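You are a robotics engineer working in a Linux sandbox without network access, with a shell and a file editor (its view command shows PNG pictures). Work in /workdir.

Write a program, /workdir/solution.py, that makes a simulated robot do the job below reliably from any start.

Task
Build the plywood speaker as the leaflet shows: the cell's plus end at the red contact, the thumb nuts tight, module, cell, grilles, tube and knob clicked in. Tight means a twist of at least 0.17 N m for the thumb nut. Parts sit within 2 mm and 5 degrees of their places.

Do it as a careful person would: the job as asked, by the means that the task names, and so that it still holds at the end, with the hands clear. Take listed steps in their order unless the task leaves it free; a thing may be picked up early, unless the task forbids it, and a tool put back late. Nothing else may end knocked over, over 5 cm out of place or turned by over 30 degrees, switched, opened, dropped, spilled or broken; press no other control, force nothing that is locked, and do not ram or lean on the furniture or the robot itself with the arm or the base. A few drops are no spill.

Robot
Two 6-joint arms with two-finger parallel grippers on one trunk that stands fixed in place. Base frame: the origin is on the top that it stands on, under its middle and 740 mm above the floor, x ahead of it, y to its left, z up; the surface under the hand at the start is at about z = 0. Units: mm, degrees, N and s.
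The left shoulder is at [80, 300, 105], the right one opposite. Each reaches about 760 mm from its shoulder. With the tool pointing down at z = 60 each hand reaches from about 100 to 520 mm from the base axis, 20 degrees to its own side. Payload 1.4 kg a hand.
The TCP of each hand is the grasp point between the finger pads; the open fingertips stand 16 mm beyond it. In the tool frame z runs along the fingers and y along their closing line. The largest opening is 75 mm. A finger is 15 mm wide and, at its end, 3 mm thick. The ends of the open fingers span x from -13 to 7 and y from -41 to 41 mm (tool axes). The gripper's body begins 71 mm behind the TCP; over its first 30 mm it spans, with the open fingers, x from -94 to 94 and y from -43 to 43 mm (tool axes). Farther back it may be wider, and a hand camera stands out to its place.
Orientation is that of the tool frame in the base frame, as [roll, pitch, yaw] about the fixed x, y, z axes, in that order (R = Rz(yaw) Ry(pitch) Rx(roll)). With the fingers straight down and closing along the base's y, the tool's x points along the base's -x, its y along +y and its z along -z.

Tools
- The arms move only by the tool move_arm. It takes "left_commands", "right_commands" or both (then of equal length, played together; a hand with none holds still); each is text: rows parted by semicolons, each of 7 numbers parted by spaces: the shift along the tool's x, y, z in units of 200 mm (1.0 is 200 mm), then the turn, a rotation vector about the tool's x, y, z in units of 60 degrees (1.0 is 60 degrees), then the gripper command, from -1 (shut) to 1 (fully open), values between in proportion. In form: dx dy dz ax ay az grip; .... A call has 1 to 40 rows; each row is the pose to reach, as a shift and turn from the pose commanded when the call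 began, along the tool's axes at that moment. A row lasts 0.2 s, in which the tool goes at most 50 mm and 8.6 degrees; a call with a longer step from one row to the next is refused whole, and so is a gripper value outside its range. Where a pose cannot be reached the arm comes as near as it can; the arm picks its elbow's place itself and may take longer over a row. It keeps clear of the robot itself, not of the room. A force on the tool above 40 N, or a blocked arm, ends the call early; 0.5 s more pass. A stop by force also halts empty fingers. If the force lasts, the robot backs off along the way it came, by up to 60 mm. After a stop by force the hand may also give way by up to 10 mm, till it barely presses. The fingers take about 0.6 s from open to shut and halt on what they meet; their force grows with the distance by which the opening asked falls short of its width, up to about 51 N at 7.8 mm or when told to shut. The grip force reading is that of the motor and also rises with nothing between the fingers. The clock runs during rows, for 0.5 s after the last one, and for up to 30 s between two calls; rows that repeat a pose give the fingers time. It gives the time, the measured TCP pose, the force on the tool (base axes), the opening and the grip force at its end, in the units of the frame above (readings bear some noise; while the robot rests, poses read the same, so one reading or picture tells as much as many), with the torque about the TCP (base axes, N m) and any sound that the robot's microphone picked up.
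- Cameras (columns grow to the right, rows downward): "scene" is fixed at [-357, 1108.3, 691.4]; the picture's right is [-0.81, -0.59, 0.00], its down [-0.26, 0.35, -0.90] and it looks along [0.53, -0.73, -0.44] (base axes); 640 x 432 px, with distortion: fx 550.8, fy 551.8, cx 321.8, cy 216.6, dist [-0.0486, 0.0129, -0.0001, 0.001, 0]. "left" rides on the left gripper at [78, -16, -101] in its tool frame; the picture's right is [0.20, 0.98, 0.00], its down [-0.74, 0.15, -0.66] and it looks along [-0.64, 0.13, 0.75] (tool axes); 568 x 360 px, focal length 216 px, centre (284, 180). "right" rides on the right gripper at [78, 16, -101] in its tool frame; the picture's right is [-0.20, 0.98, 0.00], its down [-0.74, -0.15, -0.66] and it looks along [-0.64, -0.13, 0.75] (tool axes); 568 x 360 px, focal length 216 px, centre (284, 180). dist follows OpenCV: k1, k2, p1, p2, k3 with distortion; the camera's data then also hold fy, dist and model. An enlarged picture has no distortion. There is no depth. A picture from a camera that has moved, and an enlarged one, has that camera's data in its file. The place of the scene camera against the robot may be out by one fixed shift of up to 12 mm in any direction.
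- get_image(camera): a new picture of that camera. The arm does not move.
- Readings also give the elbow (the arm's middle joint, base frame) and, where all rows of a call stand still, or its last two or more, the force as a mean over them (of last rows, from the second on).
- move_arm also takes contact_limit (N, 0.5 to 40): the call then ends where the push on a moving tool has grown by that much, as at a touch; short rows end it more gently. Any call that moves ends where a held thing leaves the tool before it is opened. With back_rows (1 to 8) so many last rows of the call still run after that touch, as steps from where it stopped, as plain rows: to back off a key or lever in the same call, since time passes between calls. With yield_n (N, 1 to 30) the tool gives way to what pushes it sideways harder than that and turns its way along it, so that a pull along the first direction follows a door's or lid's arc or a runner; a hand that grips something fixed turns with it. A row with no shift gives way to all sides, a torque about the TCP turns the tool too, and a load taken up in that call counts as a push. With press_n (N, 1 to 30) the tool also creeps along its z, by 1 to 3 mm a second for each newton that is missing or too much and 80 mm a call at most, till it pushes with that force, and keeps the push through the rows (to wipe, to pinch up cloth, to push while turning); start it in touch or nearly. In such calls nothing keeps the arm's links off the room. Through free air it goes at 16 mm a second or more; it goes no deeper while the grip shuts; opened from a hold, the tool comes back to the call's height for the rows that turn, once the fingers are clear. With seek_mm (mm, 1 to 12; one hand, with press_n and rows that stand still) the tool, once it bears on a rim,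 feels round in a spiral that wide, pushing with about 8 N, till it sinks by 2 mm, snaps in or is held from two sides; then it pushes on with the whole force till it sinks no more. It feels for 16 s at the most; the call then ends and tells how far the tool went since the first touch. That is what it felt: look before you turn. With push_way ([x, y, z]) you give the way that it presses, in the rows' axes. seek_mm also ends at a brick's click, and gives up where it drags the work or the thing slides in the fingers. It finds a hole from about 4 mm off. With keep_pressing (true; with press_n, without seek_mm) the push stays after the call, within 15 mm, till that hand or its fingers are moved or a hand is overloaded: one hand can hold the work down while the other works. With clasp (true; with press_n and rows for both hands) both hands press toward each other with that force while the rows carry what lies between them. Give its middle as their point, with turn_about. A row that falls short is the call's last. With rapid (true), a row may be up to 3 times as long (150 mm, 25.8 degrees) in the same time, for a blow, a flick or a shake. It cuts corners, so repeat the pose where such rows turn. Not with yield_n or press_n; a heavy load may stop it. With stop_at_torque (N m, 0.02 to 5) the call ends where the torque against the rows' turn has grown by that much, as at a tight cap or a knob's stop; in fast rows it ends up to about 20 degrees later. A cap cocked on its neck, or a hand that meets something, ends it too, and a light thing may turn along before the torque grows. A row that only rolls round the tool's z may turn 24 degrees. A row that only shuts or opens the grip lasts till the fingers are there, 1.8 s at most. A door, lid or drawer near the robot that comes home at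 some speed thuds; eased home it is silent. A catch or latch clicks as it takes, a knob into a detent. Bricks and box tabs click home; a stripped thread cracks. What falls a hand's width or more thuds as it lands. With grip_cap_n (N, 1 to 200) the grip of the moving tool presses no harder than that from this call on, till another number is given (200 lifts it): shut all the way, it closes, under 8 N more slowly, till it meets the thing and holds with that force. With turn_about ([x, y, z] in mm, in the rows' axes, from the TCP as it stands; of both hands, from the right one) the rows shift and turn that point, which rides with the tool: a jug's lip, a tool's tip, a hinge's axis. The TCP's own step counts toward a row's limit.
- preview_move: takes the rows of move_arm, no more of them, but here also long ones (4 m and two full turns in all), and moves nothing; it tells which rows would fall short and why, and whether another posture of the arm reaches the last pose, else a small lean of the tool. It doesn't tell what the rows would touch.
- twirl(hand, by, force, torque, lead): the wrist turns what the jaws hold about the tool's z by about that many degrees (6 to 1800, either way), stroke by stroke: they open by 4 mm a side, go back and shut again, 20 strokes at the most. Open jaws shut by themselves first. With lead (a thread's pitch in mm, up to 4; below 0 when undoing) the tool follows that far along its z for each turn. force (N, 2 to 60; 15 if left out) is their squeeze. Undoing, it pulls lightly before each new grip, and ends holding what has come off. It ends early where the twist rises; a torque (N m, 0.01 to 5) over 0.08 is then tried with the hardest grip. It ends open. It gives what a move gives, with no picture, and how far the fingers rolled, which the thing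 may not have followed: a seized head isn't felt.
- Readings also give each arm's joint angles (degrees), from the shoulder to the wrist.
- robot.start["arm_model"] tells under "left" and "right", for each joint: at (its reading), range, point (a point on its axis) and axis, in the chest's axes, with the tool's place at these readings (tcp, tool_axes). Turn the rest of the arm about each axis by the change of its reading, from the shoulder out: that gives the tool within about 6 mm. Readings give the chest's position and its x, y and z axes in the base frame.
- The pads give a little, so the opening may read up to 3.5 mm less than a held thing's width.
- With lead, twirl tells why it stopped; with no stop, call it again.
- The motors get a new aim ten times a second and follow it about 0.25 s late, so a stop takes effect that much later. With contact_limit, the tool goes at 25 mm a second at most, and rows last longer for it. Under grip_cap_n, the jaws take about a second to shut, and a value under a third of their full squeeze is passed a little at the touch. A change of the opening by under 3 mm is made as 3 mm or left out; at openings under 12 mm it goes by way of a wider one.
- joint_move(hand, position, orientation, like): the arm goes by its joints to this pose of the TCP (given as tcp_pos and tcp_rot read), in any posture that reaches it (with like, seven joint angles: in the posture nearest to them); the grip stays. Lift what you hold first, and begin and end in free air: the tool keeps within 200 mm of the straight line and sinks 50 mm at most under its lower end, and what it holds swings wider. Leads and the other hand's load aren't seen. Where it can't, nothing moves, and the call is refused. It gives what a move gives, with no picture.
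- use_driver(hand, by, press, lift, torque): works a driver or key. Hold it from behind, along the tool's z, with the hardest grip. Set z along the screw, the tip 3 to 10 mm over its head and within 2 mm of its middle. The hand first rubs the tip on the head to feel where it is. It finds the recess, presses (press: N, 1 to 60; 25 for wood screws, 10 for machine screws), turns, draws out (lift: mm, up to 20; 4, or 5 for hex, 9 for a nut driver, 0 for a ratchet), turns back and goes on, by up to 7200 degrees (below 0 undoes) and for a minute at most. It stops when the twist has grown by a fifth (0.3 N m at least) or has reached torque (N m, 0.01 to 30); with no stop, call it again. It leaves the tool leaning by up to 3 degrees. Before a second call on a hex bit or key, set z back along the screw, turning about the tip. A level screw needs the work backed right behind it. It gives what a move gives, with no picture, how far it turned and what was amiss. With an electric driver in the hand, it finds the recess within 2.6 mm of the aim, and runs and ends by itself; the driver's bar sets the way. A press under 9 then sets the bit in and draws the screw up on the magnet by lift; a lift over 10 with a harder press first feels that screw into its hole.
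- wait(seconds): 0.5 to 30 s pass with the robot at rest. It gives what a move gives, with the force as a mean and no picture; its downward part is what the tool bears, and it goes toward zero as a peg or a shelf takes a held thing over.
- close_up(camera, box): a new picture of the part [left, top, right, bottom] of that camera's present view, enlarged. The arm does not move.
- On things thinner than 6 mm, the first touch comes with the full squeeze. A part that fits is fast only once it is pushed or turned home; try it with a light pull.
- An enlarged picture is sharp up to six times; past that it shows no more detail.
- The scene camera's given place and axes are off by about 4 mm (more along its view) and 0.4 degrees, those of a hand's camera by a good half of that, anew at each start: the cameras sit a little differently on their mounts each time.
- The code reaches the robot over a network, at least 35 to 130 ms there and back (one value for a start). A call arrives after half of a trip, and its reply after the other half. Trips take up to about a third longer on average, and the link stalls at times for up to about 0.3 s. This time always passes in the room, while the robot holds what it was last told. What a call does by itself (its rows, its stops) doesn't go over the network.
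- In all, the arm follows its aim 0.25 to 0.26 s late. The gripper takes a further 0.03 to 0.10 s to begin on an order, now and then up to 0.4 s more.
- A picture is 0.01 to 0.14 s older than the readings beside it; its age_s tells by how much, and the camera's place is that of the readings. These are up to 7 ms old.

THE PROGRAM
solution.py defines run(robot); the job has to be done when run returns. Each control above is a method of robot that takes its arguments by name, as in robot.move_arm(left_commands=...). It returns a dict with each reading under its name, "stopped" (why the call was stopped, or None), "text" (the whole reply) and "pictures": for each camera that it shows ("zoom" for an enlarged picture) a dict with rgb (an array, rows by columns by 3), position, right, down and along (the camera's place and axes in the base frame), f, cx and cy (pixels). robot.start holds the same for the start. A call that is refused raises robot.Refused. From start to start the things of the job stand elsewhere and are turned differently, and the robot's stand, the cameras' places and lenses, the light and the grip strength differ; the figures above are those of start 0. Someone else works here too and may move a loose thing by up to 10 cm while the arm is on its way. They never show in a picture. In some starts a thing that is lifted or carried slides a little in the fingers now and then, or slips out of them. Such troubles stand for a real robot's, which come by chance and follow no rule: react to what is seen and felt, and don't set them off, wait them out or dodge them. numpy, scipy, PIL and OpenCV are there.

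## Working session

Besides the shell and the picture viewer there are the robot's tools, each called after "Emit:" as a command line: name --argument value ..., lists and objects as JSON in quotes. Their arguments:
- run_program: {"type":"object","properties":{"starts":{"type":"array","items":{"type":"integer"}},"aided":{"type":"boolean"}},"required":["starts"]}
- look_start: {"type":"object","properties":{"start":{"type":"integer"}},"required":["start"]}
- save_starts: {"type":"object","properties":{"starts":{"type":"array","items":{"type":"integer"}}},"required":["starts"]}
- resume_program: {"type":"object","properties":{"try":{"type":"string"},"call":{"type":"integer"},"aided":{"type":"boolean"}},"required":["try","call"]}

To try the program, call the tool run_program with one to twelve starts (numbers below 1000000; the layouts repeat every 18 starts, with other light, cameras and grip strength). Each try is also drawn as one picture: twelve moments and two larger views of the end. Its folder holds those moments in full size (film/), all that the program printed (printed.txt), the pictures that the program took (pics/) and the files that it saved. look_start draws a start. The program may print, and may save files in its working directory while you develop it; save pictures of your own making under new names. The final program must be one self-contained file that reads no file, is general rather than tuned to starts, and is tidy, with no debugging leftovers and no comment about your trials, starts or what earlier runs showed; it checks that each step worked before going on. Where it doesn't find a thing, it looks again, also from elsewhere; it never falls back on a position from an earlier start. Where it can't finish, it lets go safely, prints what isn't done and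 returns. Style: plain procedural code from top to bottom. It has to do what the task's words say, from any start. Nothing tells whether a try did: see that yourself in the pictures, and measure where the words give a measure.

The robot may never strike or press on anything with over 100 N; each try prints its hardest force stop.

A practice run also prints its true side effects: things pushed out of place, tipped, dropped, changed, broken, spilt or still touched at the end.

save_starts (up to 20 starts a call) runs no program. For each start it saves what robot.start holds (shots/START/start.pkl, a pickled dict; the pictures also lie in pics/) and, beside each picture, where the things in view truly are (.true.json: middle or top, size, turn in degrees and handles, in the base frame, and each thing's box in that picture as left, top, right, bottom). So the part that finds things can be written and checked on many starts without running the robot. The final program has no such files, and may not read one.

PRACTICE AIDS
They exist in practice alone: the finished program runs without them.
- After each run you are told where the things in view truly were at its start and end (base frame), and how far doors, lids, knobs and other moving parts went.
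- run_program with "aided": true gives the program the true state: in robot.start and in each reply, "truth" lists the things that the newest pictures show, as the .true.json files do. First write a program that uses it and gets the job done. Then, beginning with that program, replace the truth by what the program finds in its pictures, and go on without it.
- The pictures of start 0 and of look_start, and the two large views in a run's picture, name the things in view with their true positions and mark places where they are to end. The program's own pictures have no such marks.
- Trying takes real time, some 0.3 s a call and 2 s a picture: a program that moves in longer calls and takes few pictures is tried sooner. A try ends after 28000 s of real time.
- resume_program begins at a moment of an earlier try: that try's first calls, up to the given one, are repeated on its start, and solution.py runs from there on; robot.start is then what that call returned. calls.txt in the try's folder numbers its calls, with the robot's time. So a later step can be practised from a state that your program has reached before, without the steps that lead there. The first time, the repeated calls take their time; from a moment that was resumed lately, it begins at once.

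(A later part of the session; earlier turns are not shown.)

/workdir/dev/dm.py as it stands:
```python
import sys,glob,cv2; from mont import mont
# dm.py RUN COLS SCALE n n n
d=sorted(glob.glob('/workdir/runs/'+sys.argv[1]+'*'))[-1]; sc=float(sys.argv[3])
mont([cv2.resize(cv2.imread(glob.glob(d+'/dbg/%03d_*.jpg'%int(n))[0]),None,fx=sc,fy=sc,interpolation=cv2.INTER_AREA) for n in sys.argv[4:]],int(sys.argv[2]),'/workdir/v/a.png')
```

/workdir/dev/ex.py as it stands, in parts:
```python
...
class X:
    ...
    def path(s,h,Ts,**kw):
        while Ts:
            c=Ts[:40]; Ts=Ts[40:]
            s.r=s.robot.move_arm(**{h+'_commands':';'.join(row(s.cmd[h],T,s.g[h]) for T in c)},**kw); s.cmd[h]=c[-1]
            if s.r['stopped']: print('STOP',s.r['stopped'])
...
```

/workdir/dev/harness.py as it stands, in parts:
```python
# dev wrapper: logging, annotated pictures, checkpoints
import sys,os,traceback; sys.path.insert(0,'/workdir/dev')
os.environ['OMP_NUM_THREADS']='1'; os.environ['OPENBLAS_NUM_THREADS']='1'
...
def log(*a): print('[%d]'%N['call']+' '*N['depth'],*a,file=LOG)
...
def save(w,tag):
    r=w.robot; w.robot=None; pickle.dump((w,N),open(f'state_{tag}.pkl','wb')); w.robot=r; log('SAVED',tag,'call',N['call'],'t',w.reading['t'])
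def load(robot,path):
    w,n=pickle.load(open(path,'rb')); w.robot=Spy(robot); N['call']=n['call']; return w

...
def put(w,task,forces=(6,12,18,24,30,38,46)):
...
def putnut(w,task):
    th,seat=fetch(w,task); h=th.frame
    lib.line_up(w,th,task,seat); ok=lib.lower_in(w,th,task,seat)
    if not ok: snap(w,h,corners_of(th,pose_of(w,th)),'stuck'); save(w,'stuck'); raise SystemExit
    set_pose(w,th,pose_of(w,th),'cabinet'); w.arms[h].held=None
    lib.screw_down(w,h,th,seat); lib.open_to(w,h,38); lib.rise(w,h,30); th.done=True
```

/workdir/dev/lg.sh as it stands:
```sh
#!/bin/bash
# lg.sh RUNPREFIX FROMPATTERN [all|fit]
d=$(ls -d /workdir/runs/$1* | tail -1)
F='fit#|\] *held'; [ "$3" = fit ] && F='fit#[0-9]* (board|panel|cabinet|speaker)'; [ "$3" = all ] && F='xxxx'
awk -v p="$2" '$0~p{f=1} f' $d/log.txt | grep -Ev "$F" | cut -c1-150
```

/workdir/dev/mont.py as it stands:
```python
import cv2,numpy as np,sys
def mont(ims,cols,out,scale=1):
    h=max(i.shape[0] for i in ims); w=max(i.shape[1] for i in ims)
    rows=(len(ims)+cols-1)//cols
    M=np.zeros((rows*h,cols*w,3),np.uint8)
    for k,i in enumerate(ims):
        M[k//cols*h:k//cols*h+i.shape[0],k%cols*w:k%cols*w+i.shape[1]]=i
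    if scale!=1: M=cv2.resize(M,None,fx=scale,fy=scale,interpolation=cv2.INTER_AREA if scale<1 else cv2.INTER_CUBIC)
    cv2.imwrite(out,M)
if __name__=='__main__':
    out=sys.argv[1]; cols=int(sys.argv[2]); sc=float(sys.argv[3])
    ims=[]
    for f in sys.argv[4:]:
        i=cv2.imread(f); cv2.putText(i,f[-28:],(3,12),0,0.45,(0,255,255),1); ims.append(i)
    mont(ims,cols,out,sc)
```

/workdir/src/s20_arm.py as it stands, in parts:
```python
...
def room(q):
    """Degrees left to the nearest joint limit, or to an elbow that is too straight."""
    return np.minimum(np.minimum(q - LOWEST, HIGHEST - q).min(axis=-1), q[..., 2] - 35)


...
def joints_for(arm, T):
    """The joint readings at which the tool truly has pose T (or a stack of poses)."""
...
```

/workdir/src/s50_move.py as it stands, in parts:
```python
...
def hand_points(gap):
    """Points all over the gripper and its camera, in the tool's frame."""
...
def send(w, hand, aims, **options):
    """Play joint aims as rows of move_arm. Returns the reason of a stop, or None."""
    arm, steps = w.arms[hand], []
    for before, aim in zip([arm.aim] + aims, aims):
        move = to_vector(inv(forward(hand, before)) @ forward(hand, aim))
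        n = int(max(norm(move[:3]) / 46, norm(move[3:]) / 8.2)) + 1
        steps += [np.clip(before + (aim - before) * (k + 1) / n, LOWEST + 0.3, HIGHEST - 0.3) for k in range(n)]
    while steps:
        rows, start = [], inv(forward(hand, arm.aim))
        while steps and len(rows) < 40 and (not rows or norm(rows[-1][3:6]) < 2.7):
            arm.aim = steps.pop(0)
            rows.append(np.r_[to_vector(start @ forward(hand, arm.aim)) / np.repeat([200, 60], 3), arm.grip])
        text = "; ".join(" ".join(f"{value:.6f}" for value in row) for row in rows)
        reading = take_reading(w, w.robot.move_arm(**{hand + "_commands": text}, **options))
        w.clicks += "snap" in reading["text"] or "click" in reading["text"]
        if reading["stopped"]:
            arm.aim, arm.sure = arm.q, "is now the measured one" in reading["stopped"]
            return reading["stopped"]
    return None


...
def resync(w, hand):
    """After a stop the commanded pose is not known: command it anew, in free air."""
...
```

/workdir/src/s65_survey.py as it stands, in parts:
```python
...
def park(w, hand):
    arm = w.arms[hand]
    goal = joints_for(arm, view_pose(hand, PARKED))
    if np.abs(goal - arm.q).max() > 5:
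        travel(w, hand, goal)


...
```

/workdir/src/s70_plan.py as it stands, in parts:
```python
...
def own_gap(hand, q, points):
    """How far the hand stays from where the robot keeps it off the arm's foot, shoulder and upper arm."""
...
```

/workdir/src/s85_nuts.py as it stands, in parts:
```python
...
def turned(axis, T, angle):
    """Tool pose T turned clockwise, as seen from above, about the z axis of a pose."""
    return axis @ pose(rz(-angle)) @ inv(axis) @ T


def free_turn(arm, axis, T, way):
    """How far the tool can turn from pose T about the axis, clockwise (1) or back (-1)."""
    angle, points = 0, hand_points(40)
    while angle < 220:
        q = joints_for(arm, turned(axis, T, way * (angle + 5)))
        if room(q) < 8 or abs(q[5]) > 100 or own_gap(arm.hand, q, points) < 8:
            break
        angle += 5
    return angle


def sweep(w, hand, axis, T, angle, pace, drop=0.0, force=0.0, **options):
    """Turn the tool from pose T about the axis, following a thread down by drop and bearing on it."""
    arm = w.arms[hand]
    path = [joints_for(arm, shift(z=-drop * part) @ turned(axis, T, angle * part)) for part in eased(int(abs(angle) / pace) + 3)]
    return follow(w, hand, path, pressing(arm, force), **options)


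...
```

```bash
cd /workdir && cat src/s65_survey.py; cat src/s45_colours.py | head -125; dev/lg.sh 030 "SAVED n7" | head -90
```

```text
# ---------------------------------------------------------------- finding the things

LANDMARKS = ("board", "panel", "cabinet")
SMALL_KINDS = [kind for kind in KINDS if kind not in LANDMARKS]
TILES = ((0, 0, 300, 190), (268, 0, 568, 190))
TURN_ROUND = pose(rz(180))
# Views of the left hand as x, y, z, yaw and tilt; the right hand's are their mirror images.
VIEWS = ((215, 140, 166, -20, 0), (300, 90, 150, -55, 8), (380, 200, 150, 0, 8), (390, 350, 150, 20, 8),
         (300, 270, 160, 0, 0), (215, 290, 160, 0, -12))
PARKED = (240, 370, 160, 10, 0)


def add_landmark(w, name, T):
    w.marks[name] = new_thing(name)
    w.marks[name].pose = T
    w.things.append(w.marks[name])
    loosen(w, name, {"board": [18, 18, 0.3, 0.02, 0.02, 2], "panel": [15, 15, 4, 0.08, 0.08, 5],
                     "cabinet": [15, 15, 3, 2, 2, 5]}[name], forget=True)


def turned_round(w, pics, name):
    """Evidence that a landmark stands the other way round than is thought."""
    thing, evidence = w.marks[name], 0.0
    shape = SHAPES[thing.kind]
    for pic in pics:
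        guess = inv(pic["camera"]) @ thing.pose
        hiders = blockers(w, pic, shape, guess, thing)
        for sign, T in ((-1, guess), (1, guess @ TURN_ROUND)):
            found = refine(pic, shape, T, T, np.diag([2, 2, 2, 20, 20, 20.0]), hiders, (1.5, 1.0))
            evidence += sign * found["count"] * (1 - 0.45 / max(found["share"], 0.01))
    return evidence


def turn_round(w, name):
    w.marks[name].pose = w.marks[name].pose @ TURN_ROUND
    signs = np.ones(100)
    signs[SLOTS[name]] = [-1, -1, 1, -1, -1, 1]
    w.cov = w.cov * np.outer(signs, signs)


def merit_of(found):
    return found["share"] * found["colour"] * min(1.0, 4.5 / max(found["strain"], 1)) ** 2


def middle_of(w, thing):
    return apply(pose_of(w, thing), bounds(SHAPES[thing.kind])[0])


def overlaps(w, thing):
    """Whether a thing would have its middle inside a known thing."""
    others = [t for t in w.things if t is not thing and t.kind != "board"]
    return any((planes[:, :3] @ apply(inv(pose_of(w, t)), middle_of(w, thing)) + planes[:, 3]).max() < 3
               for t in others for planes in SHAPES[t.kind]["solids"])


def evidence_for(w, pics, thing):
    """What all the pictures that should show the thing say for it (above 0) or against it."""
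    T, shape, total = pose_of(w, thing), SHAPES[thing.kind], 0.0
    for pic in pics:
        guess = inv(pic["camera"]) @ T
        shown = len(visible_edges(pic, shape, guess, blockers(w, pic, shape, guess, thing))[0])
        if shown > 40:
            found = fit_thing(w, pic, thing, T, spread_for(T, [2.5, 2.5, 1.5, 1.5, 1.5, 3]))
            total += min(shown / 120, 1) * (merit_of(found) - 0.52)
    return total


def find_in(w, pics, kind, rests):
    """Things of this kind that the pictures show and that are not yet known, the surest first."""
    sightings, distinct = [], []
    for pic in pics:
        for T in scan_small(w, pic, kind, rests):
            thing = new_thing(kind)
            found = fit_thing(w, pic, thing, T, spread_for(T, [4, 4, 1.5, 2.5, 2.5, 8]))
            set_pose(w, thing, found["pose"], "board")
            sightings.append((merit_of(found) * min(found["count"], 250) ** 0.3, thing))
    for _, thing in sorted(sightings, key=lambda sighting: -sighting[0]):
        gaps = [norm(middle_of(w, thing) - middle_of(w, other)) for other in distinct]
        if min(gaps, default=99) > 5 and sum(gap < 20 for gap in gaps) < 2 and len(distinct) < KINDS[kind][0] * 2 + 5:
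            distinct.append(thing)
            thing.merit = evidence_for(w, pics, thing)
    return sorted(distinct, key=lambda thing: -thing.merit)


def adopt(w, sightings):
    """Take on the surest sightings, as far as things of their kinds are missing."""
    for thing in sorted(sightings, key=lambda thing: -thing.merit):
        known = sum(other.kind == thing.kind for other in w.things)
        if thing.merit > 0.05 and known < KINDS[thing.kind][0] and not overlaps(w, thing):
            set_pose(w, thing, at_ease(w, thing, pose_of(w, thing)), "board")
            w.things.append(thing)


def replay(w, views):
    """Learn from the landmarks in pictures that were taken earlier, and note where their cameras were."""
    now, plays = w.reading, {hand: arm.play for hand, arm in w.arms.items()}
    for view in views:
        take_reading(w, view.reading)
        w.arms[view.hand].play = view.play
        for name in LANDMARKS[::-1]:
            track(w, view.pics[0], name)
        view.camera = inv(w.marks["board"].pose) @ true_camera(w.arms[view.hand])
    take_reading(w, now)
    for hand, arm in w.arms.items():
        arm.play = plays[hand]
    for view in views:
        for pic in view.pics:
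            pic["camera"] = w.marks["board"].pose @ view.camera


def study_views(w, views):
    """Find the board, panel and cabinet in these views, and learn the arms' errors from them."""
    for name in LANDMARKS:
        add_landmark(w, name, scan_large(w, [view.pics[0] for view in views], name))
    first_doubt = w.cov.copy()
    replay(w, views)
    for name in ("panel", "cabinet"):
        if turned_round(w, [pic for view in views for pic in view.pics[1:]], name) > 0:
            turn_round(w, name)
    w.cov = 0.9 * w.cov + 0.1 * first_doubt
    replay(w, views[::-1])
    replay(w, views)


def view_pose(hand, view):
    x, y, z, yaw, tilt = view
    return tool((x, y * SIDE[hand], z), yaw * SIDE[hand], tilt)


def park(w, hand):
    arm = w.arms[hand]
    goal = joints_for(arm, view_pose(hand, PARKED))
    if np.abs(goal - arm.q).max() > 5:
        travel(w, hand, goal)


def take_view(w, hand):
    arm, wide = w.arms[hand], take_picture(w, hand)
    if arm.balance is None:
        arm.balance = wide["balance"] = white_balance(wide)
    return SimpleNamespace(hand=hand, reading=w.reading, play=arm.play,
                           pics=[wide] + [take_picture(w, hand, box) for box in TILES])


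def survey(w):
    """Look over the whole board with both hands and find all that belongs to the job."""
    views = []
    for hand, arm in w.arms.items():
        for view in VIEWS:
            travel(w, hand, joints_for(arm, view_pose(hand, view)))
            if view is VIEWS[0]:
                calibrate_fingers(w, hand)
            views.append(take_view(w, hand))
        park(w, hand)
    study_views(w, views)
    w.surveyed = True
    tiles = [pic for view in views for pic in view.pics[1:]]
    for kinds in (SMALL_KINDS[:5], SMALL_KINDS[5:]):
        adopt(w, [thing for kind in kinds for thing in find_in(w, tiles, kind, KINDS[kind][2])])
# ---------------------------------------------------------------- the parts' colours and ways of lying

def paint(kind, colour, points, normals=(0, 0, 1)):
    points = np.array(points, float)
    SHAPES[kind]["patches"].append((colour, points, np.broadcast_to(normals, points.shape)))


def paint_ring(kind, colour, z, radius, count, slope=90):
    """A ring of colour whose faces look up by slope."""
    ways = np.array([rz(a)[:, 0] for a in np.arange(count) * 360 / count])
    normals = ways * math.cos(math.radians(slope)) + [0, 0, math.sin(math.radians(slope))]
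    paint(kind, colour, ways * radius + [0, 0, z], normals)


def frame_points(half_x, half_y, z, step):
    along_x = [(x, side * half_y, z) for x in np.linspace(-half_x, half_x, int(2 * half_x / step) + 1) for side in (-1, 1)]
    return along_x + [(side * half_x, y, z) for y in np.linspace(-half_y, half_y, int(2 * half_y / step) + 1) for side in (-1, 1)]


def paint_parts():
    paint("board", "mat", frame_points(146, 346, 0, 30))
    paint("board", "not mat", frame_points(174, 374, -11, 30))
    paint("cabinet", "wood", frame_points(131, 48, 0, 16) + [(x, y, -20) for x in (-100, -70, 70, 100) for y in (-20, 20)])
    for z, facing in ((0, -1), (-60, 1)):
        beside = np.array(frame_points(147, 64, z, 24))
        paint("cabinet", "not wood", beside, np.trunc(beside / [147, 64, 99]) * facing + [0, 0, 0.25])
    paint("speaker", "teal", frame_points(112, 46, 5, 16))
    paint("panel", "teal", frame_points(130, 47, 0, 18) + [(x, y, 0) for x in (-50, -25, 25, 50) for y in (-25, 0, 25)])
    paint("panel", "not teal", frame_points(145, 62, 0, 28) + [(x, y, 0) for x in (-90, -78, 78, 90) for y in (-6, 6)])
    for side in (-1, 1):
        paint("partition", "wood", [(2 * side, y, z) for y in (-41, -20, 0, 20, 41) for z in (-5, -19, -33)], (side, 0, 0))
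    paint("partition", "wood", [(0, y, 0) for y in (-42, -20, 0, 20, 42)])
    paint("module", "green", [(4.6 * a, 4.6 * b, 12) for a, b in CORNERS] * 3)
    paint("module", "blue", [(-21, -4, 0), (-13, -13, 0), (-12, -2, 0), (0, -13, 0), (12, -13, 0), (12, -6, 0),
                             (22, -14, 0), (-22, -14, 0), (22, 13, 0), (0, 14, 0), (-6, 13, 0), (6, 13, 0)])
    paint("module", "dark", [(-16.2 + 3 * a, 9.3 + 3 * b, 8) for a, b in CORNERS])
    for z in (-29, -18, -7, 4, 13):
        paint_ring("cell", "purple", z, 8, 8, 0)
    for z in (21, 25, 28):
        paint_ring("cell", "not purple", z, 8, 8, 0)
    paint_ring("nut", "gold", 0, 7.5, 10)
    paint_ring("nut", "gold", -5, 10, 10, 0)
    paint_ring("nut", "gold", -10, 8.5, 10, -90)
    paint_ring("driver", "dark", 0, 23.5, 12)
    paint_ring("driver", "gold", -2, 12.5, 12)
    paint_ring("driver", "dark", -3, 25.5, 12, 0)
    paint_ring("driver", "dark", -12, 19, 12, -20)
    paint_ring("driver", "dark", -6, 23.5, 12, -90)
    paint_ring("driver", "not dark", -34, 8, 8, -90)
    paint_ring("grille", "dark", 0, 27.5, 16)
    paint_ring("grille", "not dark", -10, 38, 16)
    paint_ring("grille", "dark", 0, 2, 3)
    paint_ring("grille", "dark", -5, 29, 16, 0)
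    paint_ring("grille", "dark", -10, 28, 16, -90)
    paint_ring("tube", "red", 0, 12.5, 12)
    paint_ring("tube", "red", -3.5, 14.5, 10, 0)
    paint_ring("tube", "red", -16, 11, 10, 0)
    paint_ring("knob", "white", 0, 6.5, 8)
    paint_ring("knob", "white", 0, 2, 3)


paint_parts()

# For each kind: how many there are, the turn about its z after which it looks the same (0: any), and the
# ways in which it rests, as a tilt about its y axis and the height of its origin over the ground.
KINDS = {
    "board": (1, 360, [(0, 11)]),
    "panel": (1, 360, [(0, 15)]),
    "cabinet": (1, 360, [(0, 60)]),
    "module": (1, 360, [(0, 10)]),
    "cell": (1, 0, [(90, 10)]),
    "tube": (1, 0, [(0, 30)]),
    "nut": (4, 0, [(0, 15)]),
    "partition": (2, 180, [(0, 45.7)]),
    "driver": (2, 0, [(0, 34), (69, 26)]),
    "grille": (2, 0, [(0, 10), (19, 8)]),
    "knob": (1, 0, [(0, 16.5)]),
}
ROUND = [kind for kind in KINDS if KINDS[kind][1] == 0]


def white_balance(pic):
    """Channel gains that put neutral half way between the bluish mat and the beige table."""
    logs = np.log(cv2.GaussianBlur(pic["rgb"].astype(np.float32), (0, 0), 2)[:200].reshape(-1, 3) + 4)
    tints = logs - logs.mean(1, keepdims=True)
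    plain = (np.abs(tints).max(1) < 0.2) & (logs.mean(1) > np.percentile(logs.mean(1), 45))
    tints = tints[plain][np.argsort(tints[plain, 2] - tints[plain, 0])]
    share = len(tints) // 5
    return np.exp(-(np.median(tints[:share], axis=0) + np.median(tints[-share:], axis=0)) / 2)


def colour_map(pic, colour):
    """How well each pixel matches the colour, from 0 to 1."""
    if colour.startswith("not "):
        return 1 - colour_map(pic, colour[4:])
    if "colours" not in pic:
        raw = cv2.GaussianBlur(pic["rgb"].astype(np.float32), (0, 0), 1.2)
        rgb = raw * pic["balance"].astype(np.float32) + 3
        hue, strength, value = cv2.split(cv2.cvtColor(rgb, cv2.COLOR_RGB2HSV))
        light = rgb.mean(2)
        level = np.percentile(light, 80)
        plain = (strength < 0.3) & (light > 0.5 * level)
        reach = pic["f"] / 14
        around = cv2.blur(light * plain, (int(3 * reach),) * 2) / (cv2.blur(plain.astype(np.float32), (int(3 * reach),) * 2) + 1e-3)

        def ramp(x, start, end):
            return np.clip((x - start) / (end - start), 0, 1)

        def hues(low, high, least):
            return ramp(np.abs(wrap(hue - (low + high) / 2)), (high - low) / 2 + 8, (high - low) / 2) * ramp(strength, least - 0.1, least)

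        bright = ramp(light / (around + 1.0), 1.08, 1.2)
        glare = np.maximum(bright, ramp(raw.max(2), 235, 250))
        pic["colours"] = {
            "teal": hues(162, 195, 0.35), "wood": hues(20, 42, 0.33), "red": hues(-12, 10, 0.5),
            "purple": hues(255, 295, 0.3), "green": hues(100, 165, 0.25),
            "gold": np.maximum(hues(35, 62, 0.58), glare * np.maximum(hues(44, 66, 0.22), 0.7 * ramp(raw.max(2), 235, 250))),
            "blue": np.maximum(0.5 * (hues(205, 245, 0.35) + hues(205, 245, 0.16)), 0.8 * glare),
            "dark": ramp(value / level, 0.6, 0.45) * ramp(strength, 0.5, 0.4),
            "white": bright * ramp(strength, 0.3, 0.2), "plain": plain,
            "mat": ramp(np.log(rgb[..., 2] / rgb[..., 0]), -0.03, 0.03) * ramp(strength, 0.35, 0.25),
        }
    return pic["colours"][colour]
[797] SAVED n7 call 797 t 1376.5
[797] PLAN nut (321 -178 26) right cost 4.5 lean 2 stop None t=1376
[798] travel right (324.0 -174.3 57.7) q (22 17 102 67 89 3) miss (0.4 1.7 -1.4 0.3 -0.0 -0.8)
[810] settle False tol 1.5 (1.5 0.9 0.8) (-0.0 0.1 0.4)
[825] settle False tol 0.8 (1.3 0.7 0.6) (-0.3 0.1 0.1)
[826] open_to 0 gap 20.2 force 51
[829] travel right (287.9 0.5 117.6) q (44 22 82 83 90 108) miss (-0.1 0.3 -0.1 -0.0 -0.1 -0.4)
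[831] watch (0.49 2.12 21.59)(0.1 0.2 0.1)
[833] settle True tol 0.45 (0.0 -0.1 0.2) (0.1 0.3 1.2)
[835] watch (0.24 -0.10 13.16)(0.0 0.4 1.3)
[836]  dip 5.0 (287.3 0.9 104.6) (-1.9 -2.0 -1.0)
[837]  sink (1.5) (286.7 0.5 99.6) F (3.1 2.2 2.5) clicks 2
[840]  watch (0.98 0.91 3.76)(-1.1 1.4 0.5)
[840] lower_in True
[842]  open_to 38 gap 38.1 force 0
[847]  settle True tol 0.7 (0.3 -0.2 0.7) (0.1 0.3 0.2)
[848]  open_to 0 gap 20.2 force 51
[848] regrip nut (124.0 41.1 24.0) q6 107 t 1438
[850]  open_to 38 gap 38.1 force 0
[853]  settle True tol 0.7 (0.5 -0.2 0.4) (0.3 0.2 0.0)
[854]  open_to 0 gap 20.2 force 51
[854] regrip nut (123.9 41.1 24.2) q6 107 t 1445
[856]  open_to 38 gap 38.1 force 0
[859]  settle True tol 0.7 (0.5 -0.2 0.5) (0.3 0.2 -0.0)
[860]  open_to 0 gap 20.2 force 51
[860] regrip nut (123.8 41.2 24.2) q6 107 t 1452
[862]  open_to 38 gap 38.1 force 0
[865]  settle True tol 0.7 (0.5 0.0 0.9) (0.3 0.1 -0.0)
[866]  open_to 0 gap 20.2 force 51
[866] regrip nut (123.8 41.3 24.4) q6 106 t 1459
[868]  open_to 38 gap 38.1 force 0
[871]  settle True tol 0.7 (0.5 -0.4 0.4) (0.4 0.1 -0.0)
[872]  open_to 0 gap 20.2 force 51
[872] regrip nut (123.5 41.3 24.9) q6 106 t 1466
[874]  open_to 38 gap 38.1 force 0
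[877]  settle True tol 0.7 (0.6 -0.2 0.8) (0.4 0.0 -0.0)
[878]  open_to 0 gap 20.2 force 51
[878] regrip nut (123.7 41.1 24.4) q6 106 t 1474
[880]  open_to 38 gap 38.1 force 0
[883]  settle True tol 0.7 (0.5 -0.3 0.7) (0.4 0.0 -0.0)
[884]  open_to 0 gap 20.2 force 51
[884] regrip nut (123.6 41.1 24.6) q6 106 t 1480
[886]  open_to 38 gap 38.1 force 0
[892]  settle True tol 0.7 (0.1 -0.1 -0.3) (0.3 0.2 0.4)
[893]  open_to 0 gap 20.2 force 51
[893] regrip nut (123.9 41.2 24.0) q6 105 t 1491
[895]  open_to 38 gap 38.4 force 0
[899]  settle True tol 0.7 (0.2 -0.5 0.6) (0.0 -0.0 0.0)
[900]  open_to 0 gap 20.7 force 51
[900] regrip nut (123.8 41.6 24.0) q6 98 t 1500
[902]  open_to 38 gap 37.5 force 0
[905]  settle True tol 0.7 (0.5 -0.4 0.2) (0.1 -0.1 -0.0)
[906]  open_to 0 gap 20.7 force 51
[906] regrip nut (123.6 41.3 24.5) q6 98 t 1507
[908]  open_to 38 gap 37.5 force 0
[911]  settle True tol 0.7 (0.2 -0.2 0.9) (0.2 -0.2 -0.0)
[912]  open_to 0 gap 20.7 force 51
[912] regrip nut (123.9 41.5 23.9) q6 98 t 1514
[914]  open_to 38 gap 37.5 force 0
[917]  settle True tol 0.7 (0.4 -0.2 0.9) (0.2 -0.2 -0.0)
[918]  open_to 0 gap 20.7 force 51
[918] regrip nut (123.7 41.5 24.1) q6 98 t 1521
[920]  open_to 38 gap 37.5 force 0
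[924]  settle True tol 0.7 (-0.0 -0.3 0.4) (0.1 -0.1 0.5)
[925]  open_to 0 gap 20.7 force 51
[925] regrip nut (123.8 41.6 24.0) q6 97 t 1529
[927]  open_to 38 gap 37.5 force 0
[930]  settle True tol 0.7 (0.5 -0.4 -0.1) (0.2 -0.2 -0.0)
[931]  open_to 0 gap 20.7 force 51
[931] regrip nut (123.6 41.3 24.6) q6 97 t 1536
[933]  open_to 38 gap 37.5 force 0
[936]  settle True tol 0.7 (0.6 -0.5 -0.0) (0.2 -0.1 -0.0)
[937]  open_to 0 gap 20.7 force 51
[937] regrip nut (123.5 41.4 24.7) q6 96 t 1543
[939]  open_to 38 gap 37.8 force 0
[943]  settle True tol 0.7 (-0.2 -0.5 0.3) (0.4 -0.1 0.7)
[944]  open_to 0 gap 20.7 force 51
[944] regrip nut (123.7 41.3 24.3) q6 96 t 1551
[946]  open_to 38 gap 37.8 force 0
[950]  settle True tol 0.7 (-0.0 -0.2 1.0) (1.0 0.3 -0.0)
[951]  open_to 0 gap 20.7 force 51
[951] regrip nut (122.3 40.5 25.7) q6 95 t 1559
[953]  open_to 38 gap 37.8 force 0
[956]  settle True tol 0.7 (0.0 -0.5 0.7) (1.0 0.1 -0.0)
[957]  open_to 0 gap 20.7 force 51
[957] regrip nut (122.2 40.6 25.9) q6 95 t 1566
[959]  open_to 38 gap 37.8 force 0
[962]  settle True tol 0.7 (-0.0 -0.4 1.0) (1.0 0.0 -0.0)
[963]  open_to 0 gap 20.7 force 50
[963] regrip nut (122.4 40.6 25.6) q6 95 t 1574
```

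```bash
cd /workdir && dev/lg.sh 030 "." | grep -E "PLAN|regrip|watch|tighten|sink|!" | cut -c1-110 | head -75; sed -n 1,60p src/s30_fit.py | head -5; grep -n "^def " src/s30_fit.py
```

```text
[270] PLAN nut (254 -38 24) left cost 8.8 lean 4 stop None t=344
[283] watch (-1.74 1.59 24.69)(0.8 -0.1 -0.1)
[293] watch (-0.06 0.20 12.70)(1.2 -0.4 -0.6)
[295]  sink (1.5) (199.7 245.0 102.1) F (3.0 -0.1 2.8) clicks 2
[298]  watch (0.15 0.86 3.99)(-1.6 0.9 -0.4)
[306] regrip nut (-124.1 -39.5 23.2) q6 91 t 400
[315] regrip nut (-123.4 -39.7 23.2) q6 93 t 423
[325] regrip nut (-121.4 -39.2 24.6) q6 94 t 448
[335] regrip nut (-123.8 -39.5 21.8) q6 93 t 473
[344] regrip nut (-123.5 -40.1 21.5) q6 93 t 496
[354] regrip nut (-121.4 -39.4 23.2) q6 94 t 522
[363] regrip nut (-124.1 -40.0 19.9) q6 94 t 546
[373] regrip nut (-123.4 -39.9 20.2) q6 94 t 572
[383] regrip nut (-121.6 -39.4 21.5) q6 93 t 597
[392] regrip nut (-123.5 -40.1 19.1) q6 92 t 620
[393]    ! move_arm stopped in row 13 (left hand): the torque grew by the amount asked; the commanded pose is 
[404] regrip nut (-123.6 -40.2 18.9) q6 102 t 638
[417] tighten 0.42 0.22/0.22 0.26/0.26 0.25/0.25 0.22/0.22 0.21/0.21 0.30/0.30 0.43/0.43 0.41/0.41 cab (245.9 
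[419] PLAN nut (318 -78 25) left cost 2.0 lean 1 stop None t=658
[445] watch (-1.90 -2.11 22.76)(0.5 -0.1 1.0)
[454] watch (0.85 -0.32 12.12)(1.1 -0.2 -0.9)
[458] watch (-0.13 -0.18 13.24)(1.4 -0.1 -2.5)
[460]  sink (1.5) (283.4 247.3 99.9) F (1.6 0.3 4.9) clicks 2
[463]  watch (-0.21 1.22 3.77)(-1.4 0.4 0.4)
[475] regrip nut (-124.1 39.7 23.2) q6 96 t 742
[487] regrip nut (-124.1 39.9 22.5) q6 98 t 769
[498] regrip nut (-123.6 40.0 22.6) q6 99 t 796
[508] regrip nut (-123.8 40.2 21.7) q6 101 t 822
[517] regrip nut (-124.1 39.9 21.1) q6 97 t 843
[526] regrip nut (-124.1 39.9 20.6) q6 99 t 866
[535] regrip nut (-123.8 39.8 20.2) q6 100 t 889
[546] regrip nut (-122.3 40.4 21.3) q6 95 t 915
[556] regrip nut (-123.9 40.1 19.5) q6 97 t 938
[566] regrip nut (-123.9 39.9 18.6) q6 98 t 961
[567]    ! move_arm stopped in row 18 (left hand): the torque grew by the amount asked; the commanded pose is 
[584] regrip nut (-124.8 39.8 18.4) q6 103 t 992
[594] tighten 0.41 0.23/0.23 0.25/0.25 0.30/0.30 0.39/0.39 0.42/0.42 cab (248.4 122.8 70.4) -91.0
[596] PLAN nut (257 -169 26) right cost 3.8 lean 2 stop None t=1006
[611] watch (1.18 -2.23 21.38)(-0.6 -0.2 -0.8)
[617] watch (-0.48 -0.55 12.84)(0.2 0.0 -2.3)
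[620] watch (-0.27 -0.12 12.82)(0.2 -0.0 -1.7)
[622]  sink (1.5) (205.9 0.9 102.8) F (1.1 2.7 0.8) clicks 2
[623]  sink (1.5) (206.7 0.7 100.8) F (0.8 3.0 4.6) clicks 2
[626]  watch (-0.16 0.94 4.53)(-1.7 -2.7 0.0)
[635] regrip nut (123.3 -39.3 24.5) q6 -98 t 1063
[645] regrip nut (123.4 -38.8 24.3) q6 -99 t 1081
[655] regrip nut (123.2 -39.4 23.8) q6 -98 t 1106
[665] regrip nut (123.3 -39.2 23.9) q6 -99 t 1123
[673] regrip nut (123.5 -38.2 24.2) q6 -100 t 1136
[681] regrip nut (123.2 -39.3 23.7) q6 -94 t 1152
[691] regrip nut (123.3 -39.2 23.3) q6 -95 t 1174
[700] regrip nut (123.2 -39.3 22.9) q6 -97 t 1189
[711] regrip nut (123.3 -39.3 22.4) q6 -98 t 1214
[721] regrip nut (123.3 -39.3 21.8) q6 -97 t 1236
[729] regrip nut (123.2 -39.2 22.0) q6 -99 t 1250
[740] regrip nut (123.2 -39.3 21.2) q6 -100 t 1273
[749] regrip nut (123.2 -39.4 21.1) q6 -95 t 1289
[759] regrip nut (123.3 -39.5 20.7) q6 -95 t 1312
[767] regrip nut (123.2 -39.4 20.3) q6 -98 t 1327
[769]    ! move_arm stopped in row 6 (right hand): the torque grew by the amount asked; the commanded pose is 
[779] regrip nut (123.3 -39.3 20.2) q6 -99 t 1354
[795] tighten 0.45 0.32/0.32 0.34/0.34 0.44/0.44 0.33/0.33 0.29/0.29 0.19/0.19 0.22/0.22 0.39/0.39 0.46/0.46 c
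[797] PLAN nut (321 -178 26) right cost 4.5 lean 2 stop None t=1376
[831] watch (0.49 2.12 21.59)(0.1 0.2 0.1)
[835] watch (0.24 -0.10 13.16)(0.0 0.4 1.3)
[837]  sink (1.5) (286.7 0.5 99.6) F (3.1 2.2 2.5) clicks 2
[840]  watch (0.98 0.91 3.76)(-1.1 1.4 0.5)
[848] regrip nut (124.0 41.1 24.0) q6 107 t 1438
[854] regrip nut (123.9 41.1 24.2) q6 107 t 1445
[860] regrip nut (123.8 41.2 24.2) q6 107 t 1452
[866] regrip nut (123.8 41.3 24.4) q6 106 t 1459
[872] regrip nut (123.5 41.3 24.9) q6 106 t 1466
[878] regrip nut (123.7 41.1 24.4) q6 106 t 1474
[884] regrip nut (123.6 41.1 24.6) q6 106 t 1480
[893] regrip nut (123.9 41.2 24.0) q6 105 t 1491
# ---------------------------------------------------------------- shapes and their fit to pictures

def new_shape():
    """A shape is a set of edge samples, of round bodies, of convex solids and of coloured patches."""
    return {"points": np.zeros((0, 3)), "tangents": np.zeros((0, 3)), "rounds": [], "solids": [], "corners": [],
3:def new_shape():
9:def add_samples(shape, points, tangents):
14:def add_line(shape, a, b, step=3.0):
20:def add_rectangle(shape, x0, x1, y0, y1, z, step=3.0):
26:def add_circle(shape, x, y, z, radius, step=2.0):
32:def add_solid(shape, corners):
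38:def add_box(shape, xs, ys, zs, edges=True, step=3.0):
48:def add_round(shape, z0, r0, z1, r1, x=0.0, y=0.0, step=2.0, outline=True):
57:def hidden(solids, eye, points, margin):
72:def project(pic, points):
78:def visible_edges(pic, shape, T, blockers=(), border=4):
101:def linearise(pic, T, points, tangents):
115:def tones(pic):
124:def edge_distances(pic):
144:def edge_offsets(pic, uv, normals, reach):
159:def refine(pic, shape, T, guess, weight, blockers, widths=(2.5, 1.5, 1.0, 0.8)):
181:def search(pic, shape, guess, spread, blockers, keep=4):
229:def fit(pic, shape, guess, spread, blockers=(), firmness=1):
```

```bash
cd /workdir && python3 - <<'E'
import re
p='src/s85_nuts.py'; s=open(p).read()
old=s[s.index('def free_turn'):s.index('def sweep')]
new='''def turn_margin(arm, T):
    q = joints_for(arm, T)
    return min(room(q) - 3, 105 - abs(q[5]), own_gap(arm.hand, q, hand_points(40)) - 8)


def free_turn(arm, axis, T, way):
    """How far the tool can turn from pose T about the axis, clockwise (1) or back (-1)."""
    angle, before = 0, turn_margin(arm, T)
    while angle < 220:
        margin = turn_margin(arm, turned(axis, T, way * (angle + 5)))
        if margin < min(before, 0):
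            break
        angle, before = angle + 5, margin
    return angle


'''
s=s.replace(old,new); open(p,'w').write(s)
E
cat >> dev/harness.py <<'E'
def truth(w,names=None):
    tr=w.robot.get_image(camera='scene').get('truth')
    if tr is None: return
    for t in (tr if isinstance(tr,list) else tr.get('things',[])):
        if names is None or any(n in str(t.get('name','')) for n in names): log('TRUTH',{k:v for k,v in t.items() if k not in('box',)})
E
cat > solution.py <<'E'
import sys; sys.path.insert(0,'/workdir/dev')
from harness import *
def run(robot):
    w=load(robot,'/workdir/runs/030_start0/state_n7.pkl')
    putnut(w,JOBS[8]); save(w,'n8')
    lib.park(w,'right'); truth(w); save(w,'n8p')
    N['pkl']=1
    for k in (9,10):
        put(w,JOBS[k],forces=(6,12)); save(w,'j%d'%k)
    for h in SIDE: lib.park(w,h)
    truth(w,['driver','cabinet','panel']); save(w,'drv')
E
python3 -c "
import json; d=json.load(open('/workdir/shots/0/pics/000_scene.true.json')); print(type(d)); print(json.dumps(d)[:900])"
```

```text
<class 'dict'>
{"time_s": 0.0, "things": [{"name": "speaker cabinet", "centre": [260.0, 123.0, 49.0], "size": [270.0, 104.0, 75.0], "yaw": -90.0, "tilt": 0, "foot_top_z": [11.0, 86.0], "box": [306, 217, 404, 290]}, {"name": "speaker front panel", "centre": [410.0, 123.0, 24.0], "size": [270.0, 104.0, 5.0], "yaw": -90.0, "tilt": 0, "foot_top_z": [21.0, 26.0], "box": [258, 215, 349, 269]}, {"name": "partition", "centre": [340.0, 323.0, 34.0], "size": [4.0, 91.0, 46.0], "yaw": -90.0, "tilt": 0, "foot_top_z": [11.0, 57.0], "box": [262, 264, 295, 290]}, {"name": "loudspeaker driver", "centre": [448.0, 323.0, 28.0], "size": [52.0, 52.0, 34.0], "yaw": -90.0, "tilt": 0, "foot_top_z": [11.0, 45.0], "box": [231, 255, 254, 274]}, {"name": "partition", "centre":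 [340.0, 383.0, 34.0], "size": [4.0, 91.0, 46.0], "yaw": -90.0, "tilt": 0, "foot_top_z": [11.0, 57.0], "box": [244, 275, 277, 303]}, {"name": "loudspeaker 
```

Emit:
resume_program --try "030_start0" --call 797 --aided true

```text
start 0: the program crashed; ended at 1405 s after 23 calls; force stops 0; side effects: none; picture: runs/031_start0/film.png
truly, at the start (base frame, mm): speaker cabinet middle [260.0, 123.0, 49.0], turned -90.0 degrees; speaker front panel middle [410.0, 123.0, 24.0], turned -90.0 degrees; partition middle [340.0, 323.0, 34.0], turned -90.0 degrees; loudspeaker driver middle [448.0, 323.0, 28.0], turned -90.0 degrees; partition middle [340.0, 383.0, 34.0], turned -90.0 degrees; loudspeaker driver middle [466.0, 523.0, 21.0], turned 174.0 degrees; amplifier module middle [230.0, 328.0, 39.0], turned -90.0 degrees; rechargeable cell middle [230.0, 418.0, 22.0], turned -90.0 degrees; thumb nut middle [242.0, -172.0, 19.0], turned -127.0 degrees; thumb nut middle [306.0, -183.0, 19.0], turned -146.0 degrees; grille middle [464.0, -64.0, 16.0], turned -161.0 degrees; grille middle [492.0, -192.0, 16.0], turned 109.0 degrees; round knob middle [360.0, -160.0, 19.0], turned 16.0 degrees; folded grey t-shirt middle [364.0, -441.0, 29.0], turned -89.0 degrees; folded grey t-shirt middle [381.0, -436.0, 9.0], turned -91.0 degrees; project board middle [340.0, 123.0, 12.0], turned -90.0 degrees
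truly, at the end (base frame, mm): speaker cabinet middle [242.0, 120.0, 49.0], turned -93.0 degrees; speaker front panel middle [241.0, 120.0, 73.0], turned -93.0 degrees; loudspeaker driver middle [448.0, 323.0, 28.0], turned -90.0 degrees; partition middle [244.0, 164.0, 48.0], turned -93.0 degrees; loudspeaker driver middle [466.0, 523.0, 21.0], turned 174.0 degrees; amplifier module middle [218.0, 121.0, 69.0], turned -93.0 degrees; rechargeable cell middle [264.0, 119.0, 36.0], turned -93.0 degrees; thumb nut middle [207.0, 245.0, 83.0], turned 9.0 degrees; thumb nut middle [287.0, 241.0, 83.0], turned 60.0 degrees; thumb nut middle [196.0, -1.0, 83.0], turned -131.0 degrees; thumb nut middle [306.0, -183.0, 19.0], turned -146.0 degrees; grille middle [464.0, -64.0, 16.0], turned -161.0 degrees; grille middle [492.0, -192.0, 16.0], turned 109.0 degrees; bass tube middle [350.0, -82.0, 26.0], turned -90.0 degrees; round knob middle [360.0, -160.0, 19.0], turned 16.0 degrees; folded grey t-shirt middle [381.0, -436.0, 9.0], turned -91.0 degrees
Traceback (most recent call last):
  File "solution.py", line 5, in run
    putnut(w,JOBS[8]); save(w,'n8')
    ~~~~~~^^^^^^^^^^^
  File "/workdir/dev/harness.py", line 85, in putnut
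    th,seat=fetch(w,task); h=th.frame
            ~~~~~^^^^^^^^
  File "/workdir/dev/harness.py", line 67, in fetch
    if not lib.take(w,th,plan): continue
           ~~~~~~~~^^^^^^^^^^^
  File "/workdir/src/s75_handle.py", line 113, in take
    raise Trouble(f"the fingers do not get to the {thing.kind}")
lib.Trouble: the fingers do not get to the nut
```

```bash
cd /workdir && dev/lg.sh 031 "." all | head -40; dev/lg.sh 030 "SAVED n7" all | head -24
```

```text
[797] PLAN nut (321 -178 26) right cost 4.5 lean 2 stop None t=1376
[798] travel right (323.7 -174.0 58.0) q (22 17 102 67 89 3) miss (0.5 1.5 -1.3 0.2 0.1 -0.6)
[799] fit#1 board z1.0 e0.85 c0.81 n97 s4.6 d (1.5 1.2 4.6) (0.8 -0.9 -0.3)
[800] fit#2 nut z3.6 e0.77 c0.93 n106 s1.5 d (-0.4 1.7 -1.2) (-3.5 4.1 0.1)
[800] fit#3 nut z3.6 e0.69 c0.92 n95 s1.1 d (-0.5 -0.1 -0.4) (0.1 -0.4 -0.0)
[805] settle True tol 1.5 (0.6 0.7 -0.8) (-0.2 0.5 0.4)
[806] fit#4 board z1.0 e0.86 c0.85 n83 s1.1 d (-1.1 0.4 -0.1) (0.0 0.1 0.0)
[807] fit#5 nut z3.6 e0.75 c0.98 n102 s1.5 d (1.3 0.2 -0.6) (-2.2 4.0 -0.0)
[807] fit#6 nut z3.6 e0.63 c0.96 n86 s1.3 d (-0.4 0.0 -0.6) (-0.2 -0.5 -0.0)
[820] settle False tol 0.8 (3.0 1.5 1.7) (0.2 -0.4 0.2)
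[797] SAVED n7 call 797 t 1376.5
[797] PLAN nut (321 -178 26) right cost 4.5 lean 2 stop None t=1376
[798] travel right (324.0 -174.3 57.7) q (22 17 102 67 89 3) miss (0.4 1.7 -1.4 0.3 -0.0 -0.8)
[799] fit#253 board z1.0 e0.86 c0.81 n98 s4.3 d (1.5 0.9 4.3) (0.8 -0.9 -0.3)
[800] fit#254 nut z3.6 e0.76 c0.95 n105 s1.6 d (-0.2 1.6 -1.4) (-3.7 4.1 0.1)
[800] fit#255 nut z3.6 e0.69 c0.92 n95 s1.2 d (-0.6 -0.1 -0.5) (-0.0 -0.4 0.0)
[810] settle False tol 1.5 (1.5 0.9 0.8) (-0.0 0.1 0.4)
[811] fit#256 board z1.0 e0.88 c0.86 n86 s1.4 d (-1.1 0.8 0.6) (0.1 -0.1 0.0)
[812] fit#257 nut z3.6 e0.75 c0.97 n103 s1.4 d (1.1 0.3 -0.2) (-2.0 4.2 -0.0)
[812] fit#258 nut z3.6 e0.62 c0.95 n85 s1.1 d (-0.3 0.0 -0.3) (-0.1 -0.5 -0.0)
[825] settle False tol 0.8 (1.3 0.7 0.6) (-0.3 0.1 0.1)
[826] open_to 0 gap 20.2 force 51
[828]  fit#259 nut z3.6 e0.71 c0.79 n59 s0.9 d (0.3 -0.2 -0.2) (0.1 -0.3 0.0)
[828]  fit#260 nut z3.6 e0.72 c0.80 n59 s0.6 d (0.5 -0.2 -0.5) (0.2 -0.6 0.0)
[828] held (1.2 -0.3 5.9) z (0.008 0.000 -1.000) gap 20.2
[829] travel right (287.9 0.5 117.6) q (44 22 82 83 90 108) miss (-0.1 0.3 -0.1 -0.0 -0.1 -0.4)
[830]  fit#261 speaker z1.0 e0.90 c1.00 n130 s1.8 d (-1.7 0.4 -0.8) (-0.2 0.2 0.1)
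[830]  fit#262 board z1.0 e0.76 c1.00 n104 s1.0 d (0.0 -0.4 -0.7) (-0.1 0.2 0.1)
[831]   fit#263 nut z3.5 e0.75 c0.77 n63 s0.5 d (-0.1 -0.3 -0.1) (-0.1 -0.1 -0.0)
[831]  held (1.2 -0.2 5.8) z (0.006 -0.000 -1.000) gap 20.2
[831] watch (0.49 2.12 21.59)(0.1 0.2 0.1)
[833] settle True tol 0.45 (0.0 -0.1 0.2) (0.1 0.3 1.2)
[834]  fit#264 speaker z1.0 e0.92 c1.00 n122 s0.9 d (0.4 0.3 -0.5) (-0.1 0.1 -0.1)
[834]  fit#265 board z1.0 e0.78 c1.00 n98 s1.0 d (0.4 -0.1 -0.5) (-0.2 0.2 -0.1)
```

```bash
cd /workdir && python3 dev/dm.py 031 2 0.8 1 4 3 6 && cat runs/031_start0/calls.txt | tail -16 | cut -c1-260
```

```text
805 1389.8 s move_arm
806 1390.0 s get_image
807 1390.3 s close_up
808 1392.5 s move_arm
809 1393.6 s move_arm
810 1394.6 s move_arm
811 1395.7 s move_arm
812 1396.8 s move_arm
813 1397.8 s move_arm
814 1399.0 s move_arm
815 1400.0 s move_arm
816 1401.1 s move_arm
817 1402.1 s move_arm
818 1403.2 s move_arm
819 1404.2 s move_arm
820 1405.3 s move_arm
```

View /workdir/v/a.png

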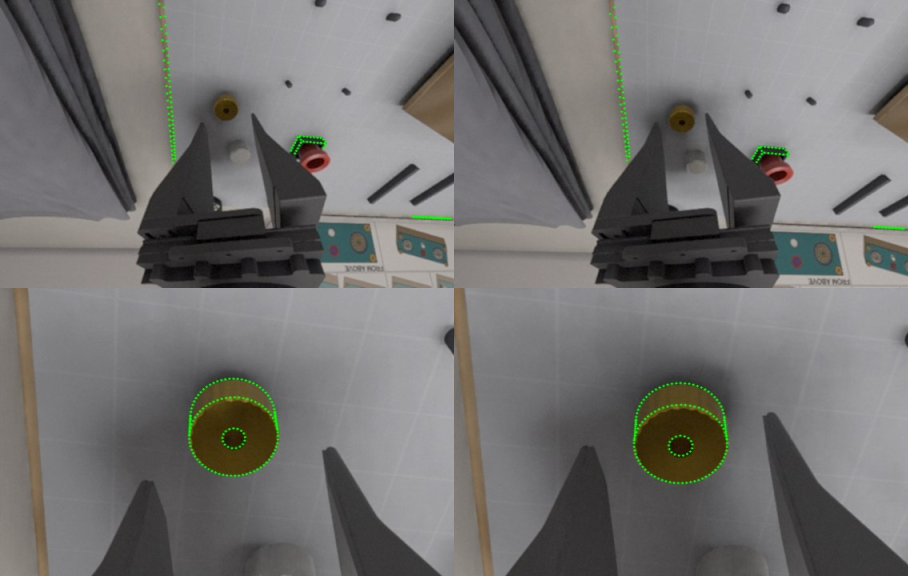

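```bash
cd /workdir && python3 - <<'E'
import sys; sys.path.insert(0,'dev')
from lib import *
np.set_printoptions(precision=2,suppress=True)
for p in ('runs/018_start0/state_cab.pkl','runs/022_start0/state_panel.pkl','runs/030_start0/state_n6.pkl','runs/030_start0/state_n7.pkl'):
    w,n=pickle.load(open(p,'rb'))
    print(p)
    for h,a in w.arms.items(): print(h,a.drag[0],a.drag[1]); 
for h,a in w.arms.items(): print(h,a.errors[:12],a.errors[12:17],a.errors[23:35])
E
dev/lg.sh 030 "." | grep settle | awk '{print $3,$5}' | sort | uniq -c; ls runs/031_start0
```

```text
runs/018_start0/state_cab.pkl
left [0.38 0.97 0.66 0.65 1.07 0.63] [0.42 0.91 1.17 0.59 0.74 0.7 ]
right [0.4  0.8  0.65 0.95 0.6  0.58] [0.33 0.73 1.02 0.45 0.6  0.49]
runs/022_start0/state_panel.pkl
left [0.4  0.72 0.78 0.52 0.78 0.49] [0.34 0.87 0.88 0.72 0.77 0.45]
right [0.4  0.8  0.65 0.95 0.6  0.58] [0.33 0.73 1.02 0.45 0.6  0.49]
runs/030_start0/state_n6.pkl
left [1.05 0.58 0.52 0.23 0.67 0.05] [0.81 0.39 0.96 0.54 0.55 1.78]
right [0.4  0.8  0.65 0.95 0.6  0.58] [0.33 0.73 1.02 0.45 0.6  0.49]
runs/030_start0/state_n7.pkl
left [1.05 0.58 0.52 0.22 0.67 0.05] [0.67 0.39 1.14 0.54 0.55 1.96]
right [0.25 1.02 0.75 0.67 0.56 1.  ] [0.13 1.08 0.87 0.61 0.59 0.31]
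left [-0.89  1.09 -0.06 -0.69  1.11 -1.22  0.38 -0.4   3.05 -0.35  0.08 -0.14] [ 0.24  0.6   0.75  1.25 -1.31] [ 2.44 -2.45 -1.32 -0.03 -1.66  0.12  0.24  0.04  0.1  -0.43  0.08  0.04]
right [ 1.65 -0.72 -0.57 -4.98 -0.62 -0.5  -1.86  0.23 -2.65 -0.34  0.09  0.3 ] [ 0.5   0.42  0.31  0.46 -0.49] [-5.48 -0.64 -2.82  0.06 -0.51  0.23  1.09  0.11 -0.35 -1.77  0.82 -0.27]
      1 False 0.7
      1 False 0.8
      1 False 1.5
      6 True 0.45
     59 True 0.7
      3 True 0.8
      3 True 1.5
calls.txt
dbg
film
film.png
log.txt
pics
printed.txt
solution.py
```

```bash
cd /workdir && python3 - <<'E'
p='src/s50_move.py'; s=open(p).read()
s=s.replace('''arm.aim, arm.sure = arm.q, "is now the measured one" in reading["stopped"]''','''arm.aim, arm.sure = arm.q, False''')
open(p,'w').write(s)
E
cat > solution.py <<'E'
import sys; sys.path.insert(0,'/workdir/dev')
from harness import *
def run(robot):
    w=load(robot,'/workdir/runs/030_start0/state_n7.pkl')
    for h,a in w.arms.items(): a.drag=DRAG.copy(); lib.resync(w,h)
    putnut(w,JOBS[8]); save(w,'n8')
    lib.park(w,'right'); truth(w,['cabinet','panel','nut']); save(w,'n8p')
    N['pkl']=1
    for k in (9,10):
        put(w,JOBS[k],forces=(6,12)); save(w,'j%d'%k)
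    for h in SIDE: lib.park(w,h)
    truth(w,['driver','cabinet','panel']); save(w,'drv')
E
```

```text
(no output)
```

Emit:
resume_program --try "030_start0" --call 797 --aided true

```text
start 0: the program crashed; ended at 1755 s after 219 calls; force stops 0; side effects: sp nut3 is still touched; picture: runs/032_start0/film.png
truly, at the start (base frame, mm): speaker cabinet middle [260.0, 123.0, 49.0], turned -90.0 degrees; speaker front panel middle [410.0, 123.0, 24.0], turned -90.0 degrees; partition middle [340.0, 323.0, 34.0], turned -90.0 degrees; loudspeaker driver middle [448.0, 323.0, 28.0], turned -90.0 degrees; partition middle [340.0, 383.0, 34.0], turned -90.0 degrees; loudspeaker driver middle [466.0, 523.0, 21.0], turned 174.0 degrees; amplifier module middle [230.0, 328.0, 39.0], turned -90.0 degrees; rechargeable cell middle [230.0, 418.0, 22.0], turned -90.0 degrees; thumb nut middle [242.0, -172.0, 19.0], turned -127.0 degrees; thumb nut middle [306.0, -183.0, 19.0], turned -146.0 degrees; grille middle [464.0, -64.0, 16.0], turned -161.0 degrees; grille middle [492.0, -192.0, 16.0], turned 109.0 degrees; round knob middle [360.0, -160.0, 19.0], turned 16.0 degrees; folded grey t-shirt middle [364.0, -441.0, 29.0], turned -89.0 degrees; folded grey t-shirt middle [381.0, -436.0, 9.0], turned -91.0 degrees; project board middle [340.0, 123.0, 12.0], turned -90.0 degrees
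truly, at the end (base frame, mm): speaker cabinet middle [243.0, 119.0, 49.0], turned -93.0 degrees; speaker front panel middle [242.0, 119.0, 73.0], turned -93.0 degrees; partition middle [241.0, 75.0, 48.0], turned -93.0 degrees; loudspeaker driver middle [448.0, 323.0, 28.0], turned -90.0 degrees; partition middle [245.0, 163.0, 48.0], turned -93.0 degrees; loudspeaker driver middle [466.0, 523.0, 21.0], turned 174.0 degrees; amplifier module middle [219.0, 120.0, 69.0], turned -93.0 degrees; thumb nut middle [209.0, 244.0, 83.0], turned 9.0 degrees; thumb nut middle [289.0, 240.0, 83.0], turned 60.0 degrees; thumb nut middle [197.0, -2.0, 83.0], turned -131.0 degrees; thumb nut middle [277.0, -6.0, 84.0], turned -180.0 degrees; grille middle [464.0, -64.0, 16.0], turned -161.0 degrees; grille middle [492.0, -192.0, 16.0], turned 109.0 degrees; bass tube middle [350.0, -82.0, 26.0], turned -90.0 degrees; round knob middle [360.0, -160.0, 19.0], turned 16.0 degrees; project board middle [340.0, 123.0, 12.0], turned -90.0 degrees
Traceback (most recent call last):
  File "solution.py", line 6, in run
    putnut(w,JOBS[8]); save(w,'n8')
    ~~~~~~^^^^^^^^^^^
  File "/workdir/dev/harness.py", line 89, in putnut
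    lib.screw_down(w,h,th,seat); lib.open_to(w,h,38); lib.rise(w,h,30); th.done=True
    ~~~~~~~~~~~~~~^^^^^^^^^^^^^
  File "/workdir/src/s85_nuts.py", line 95, in screw_down
    raise Trouble("the nut does not get tight")
lib.Trouble: the nut does not get tight
```

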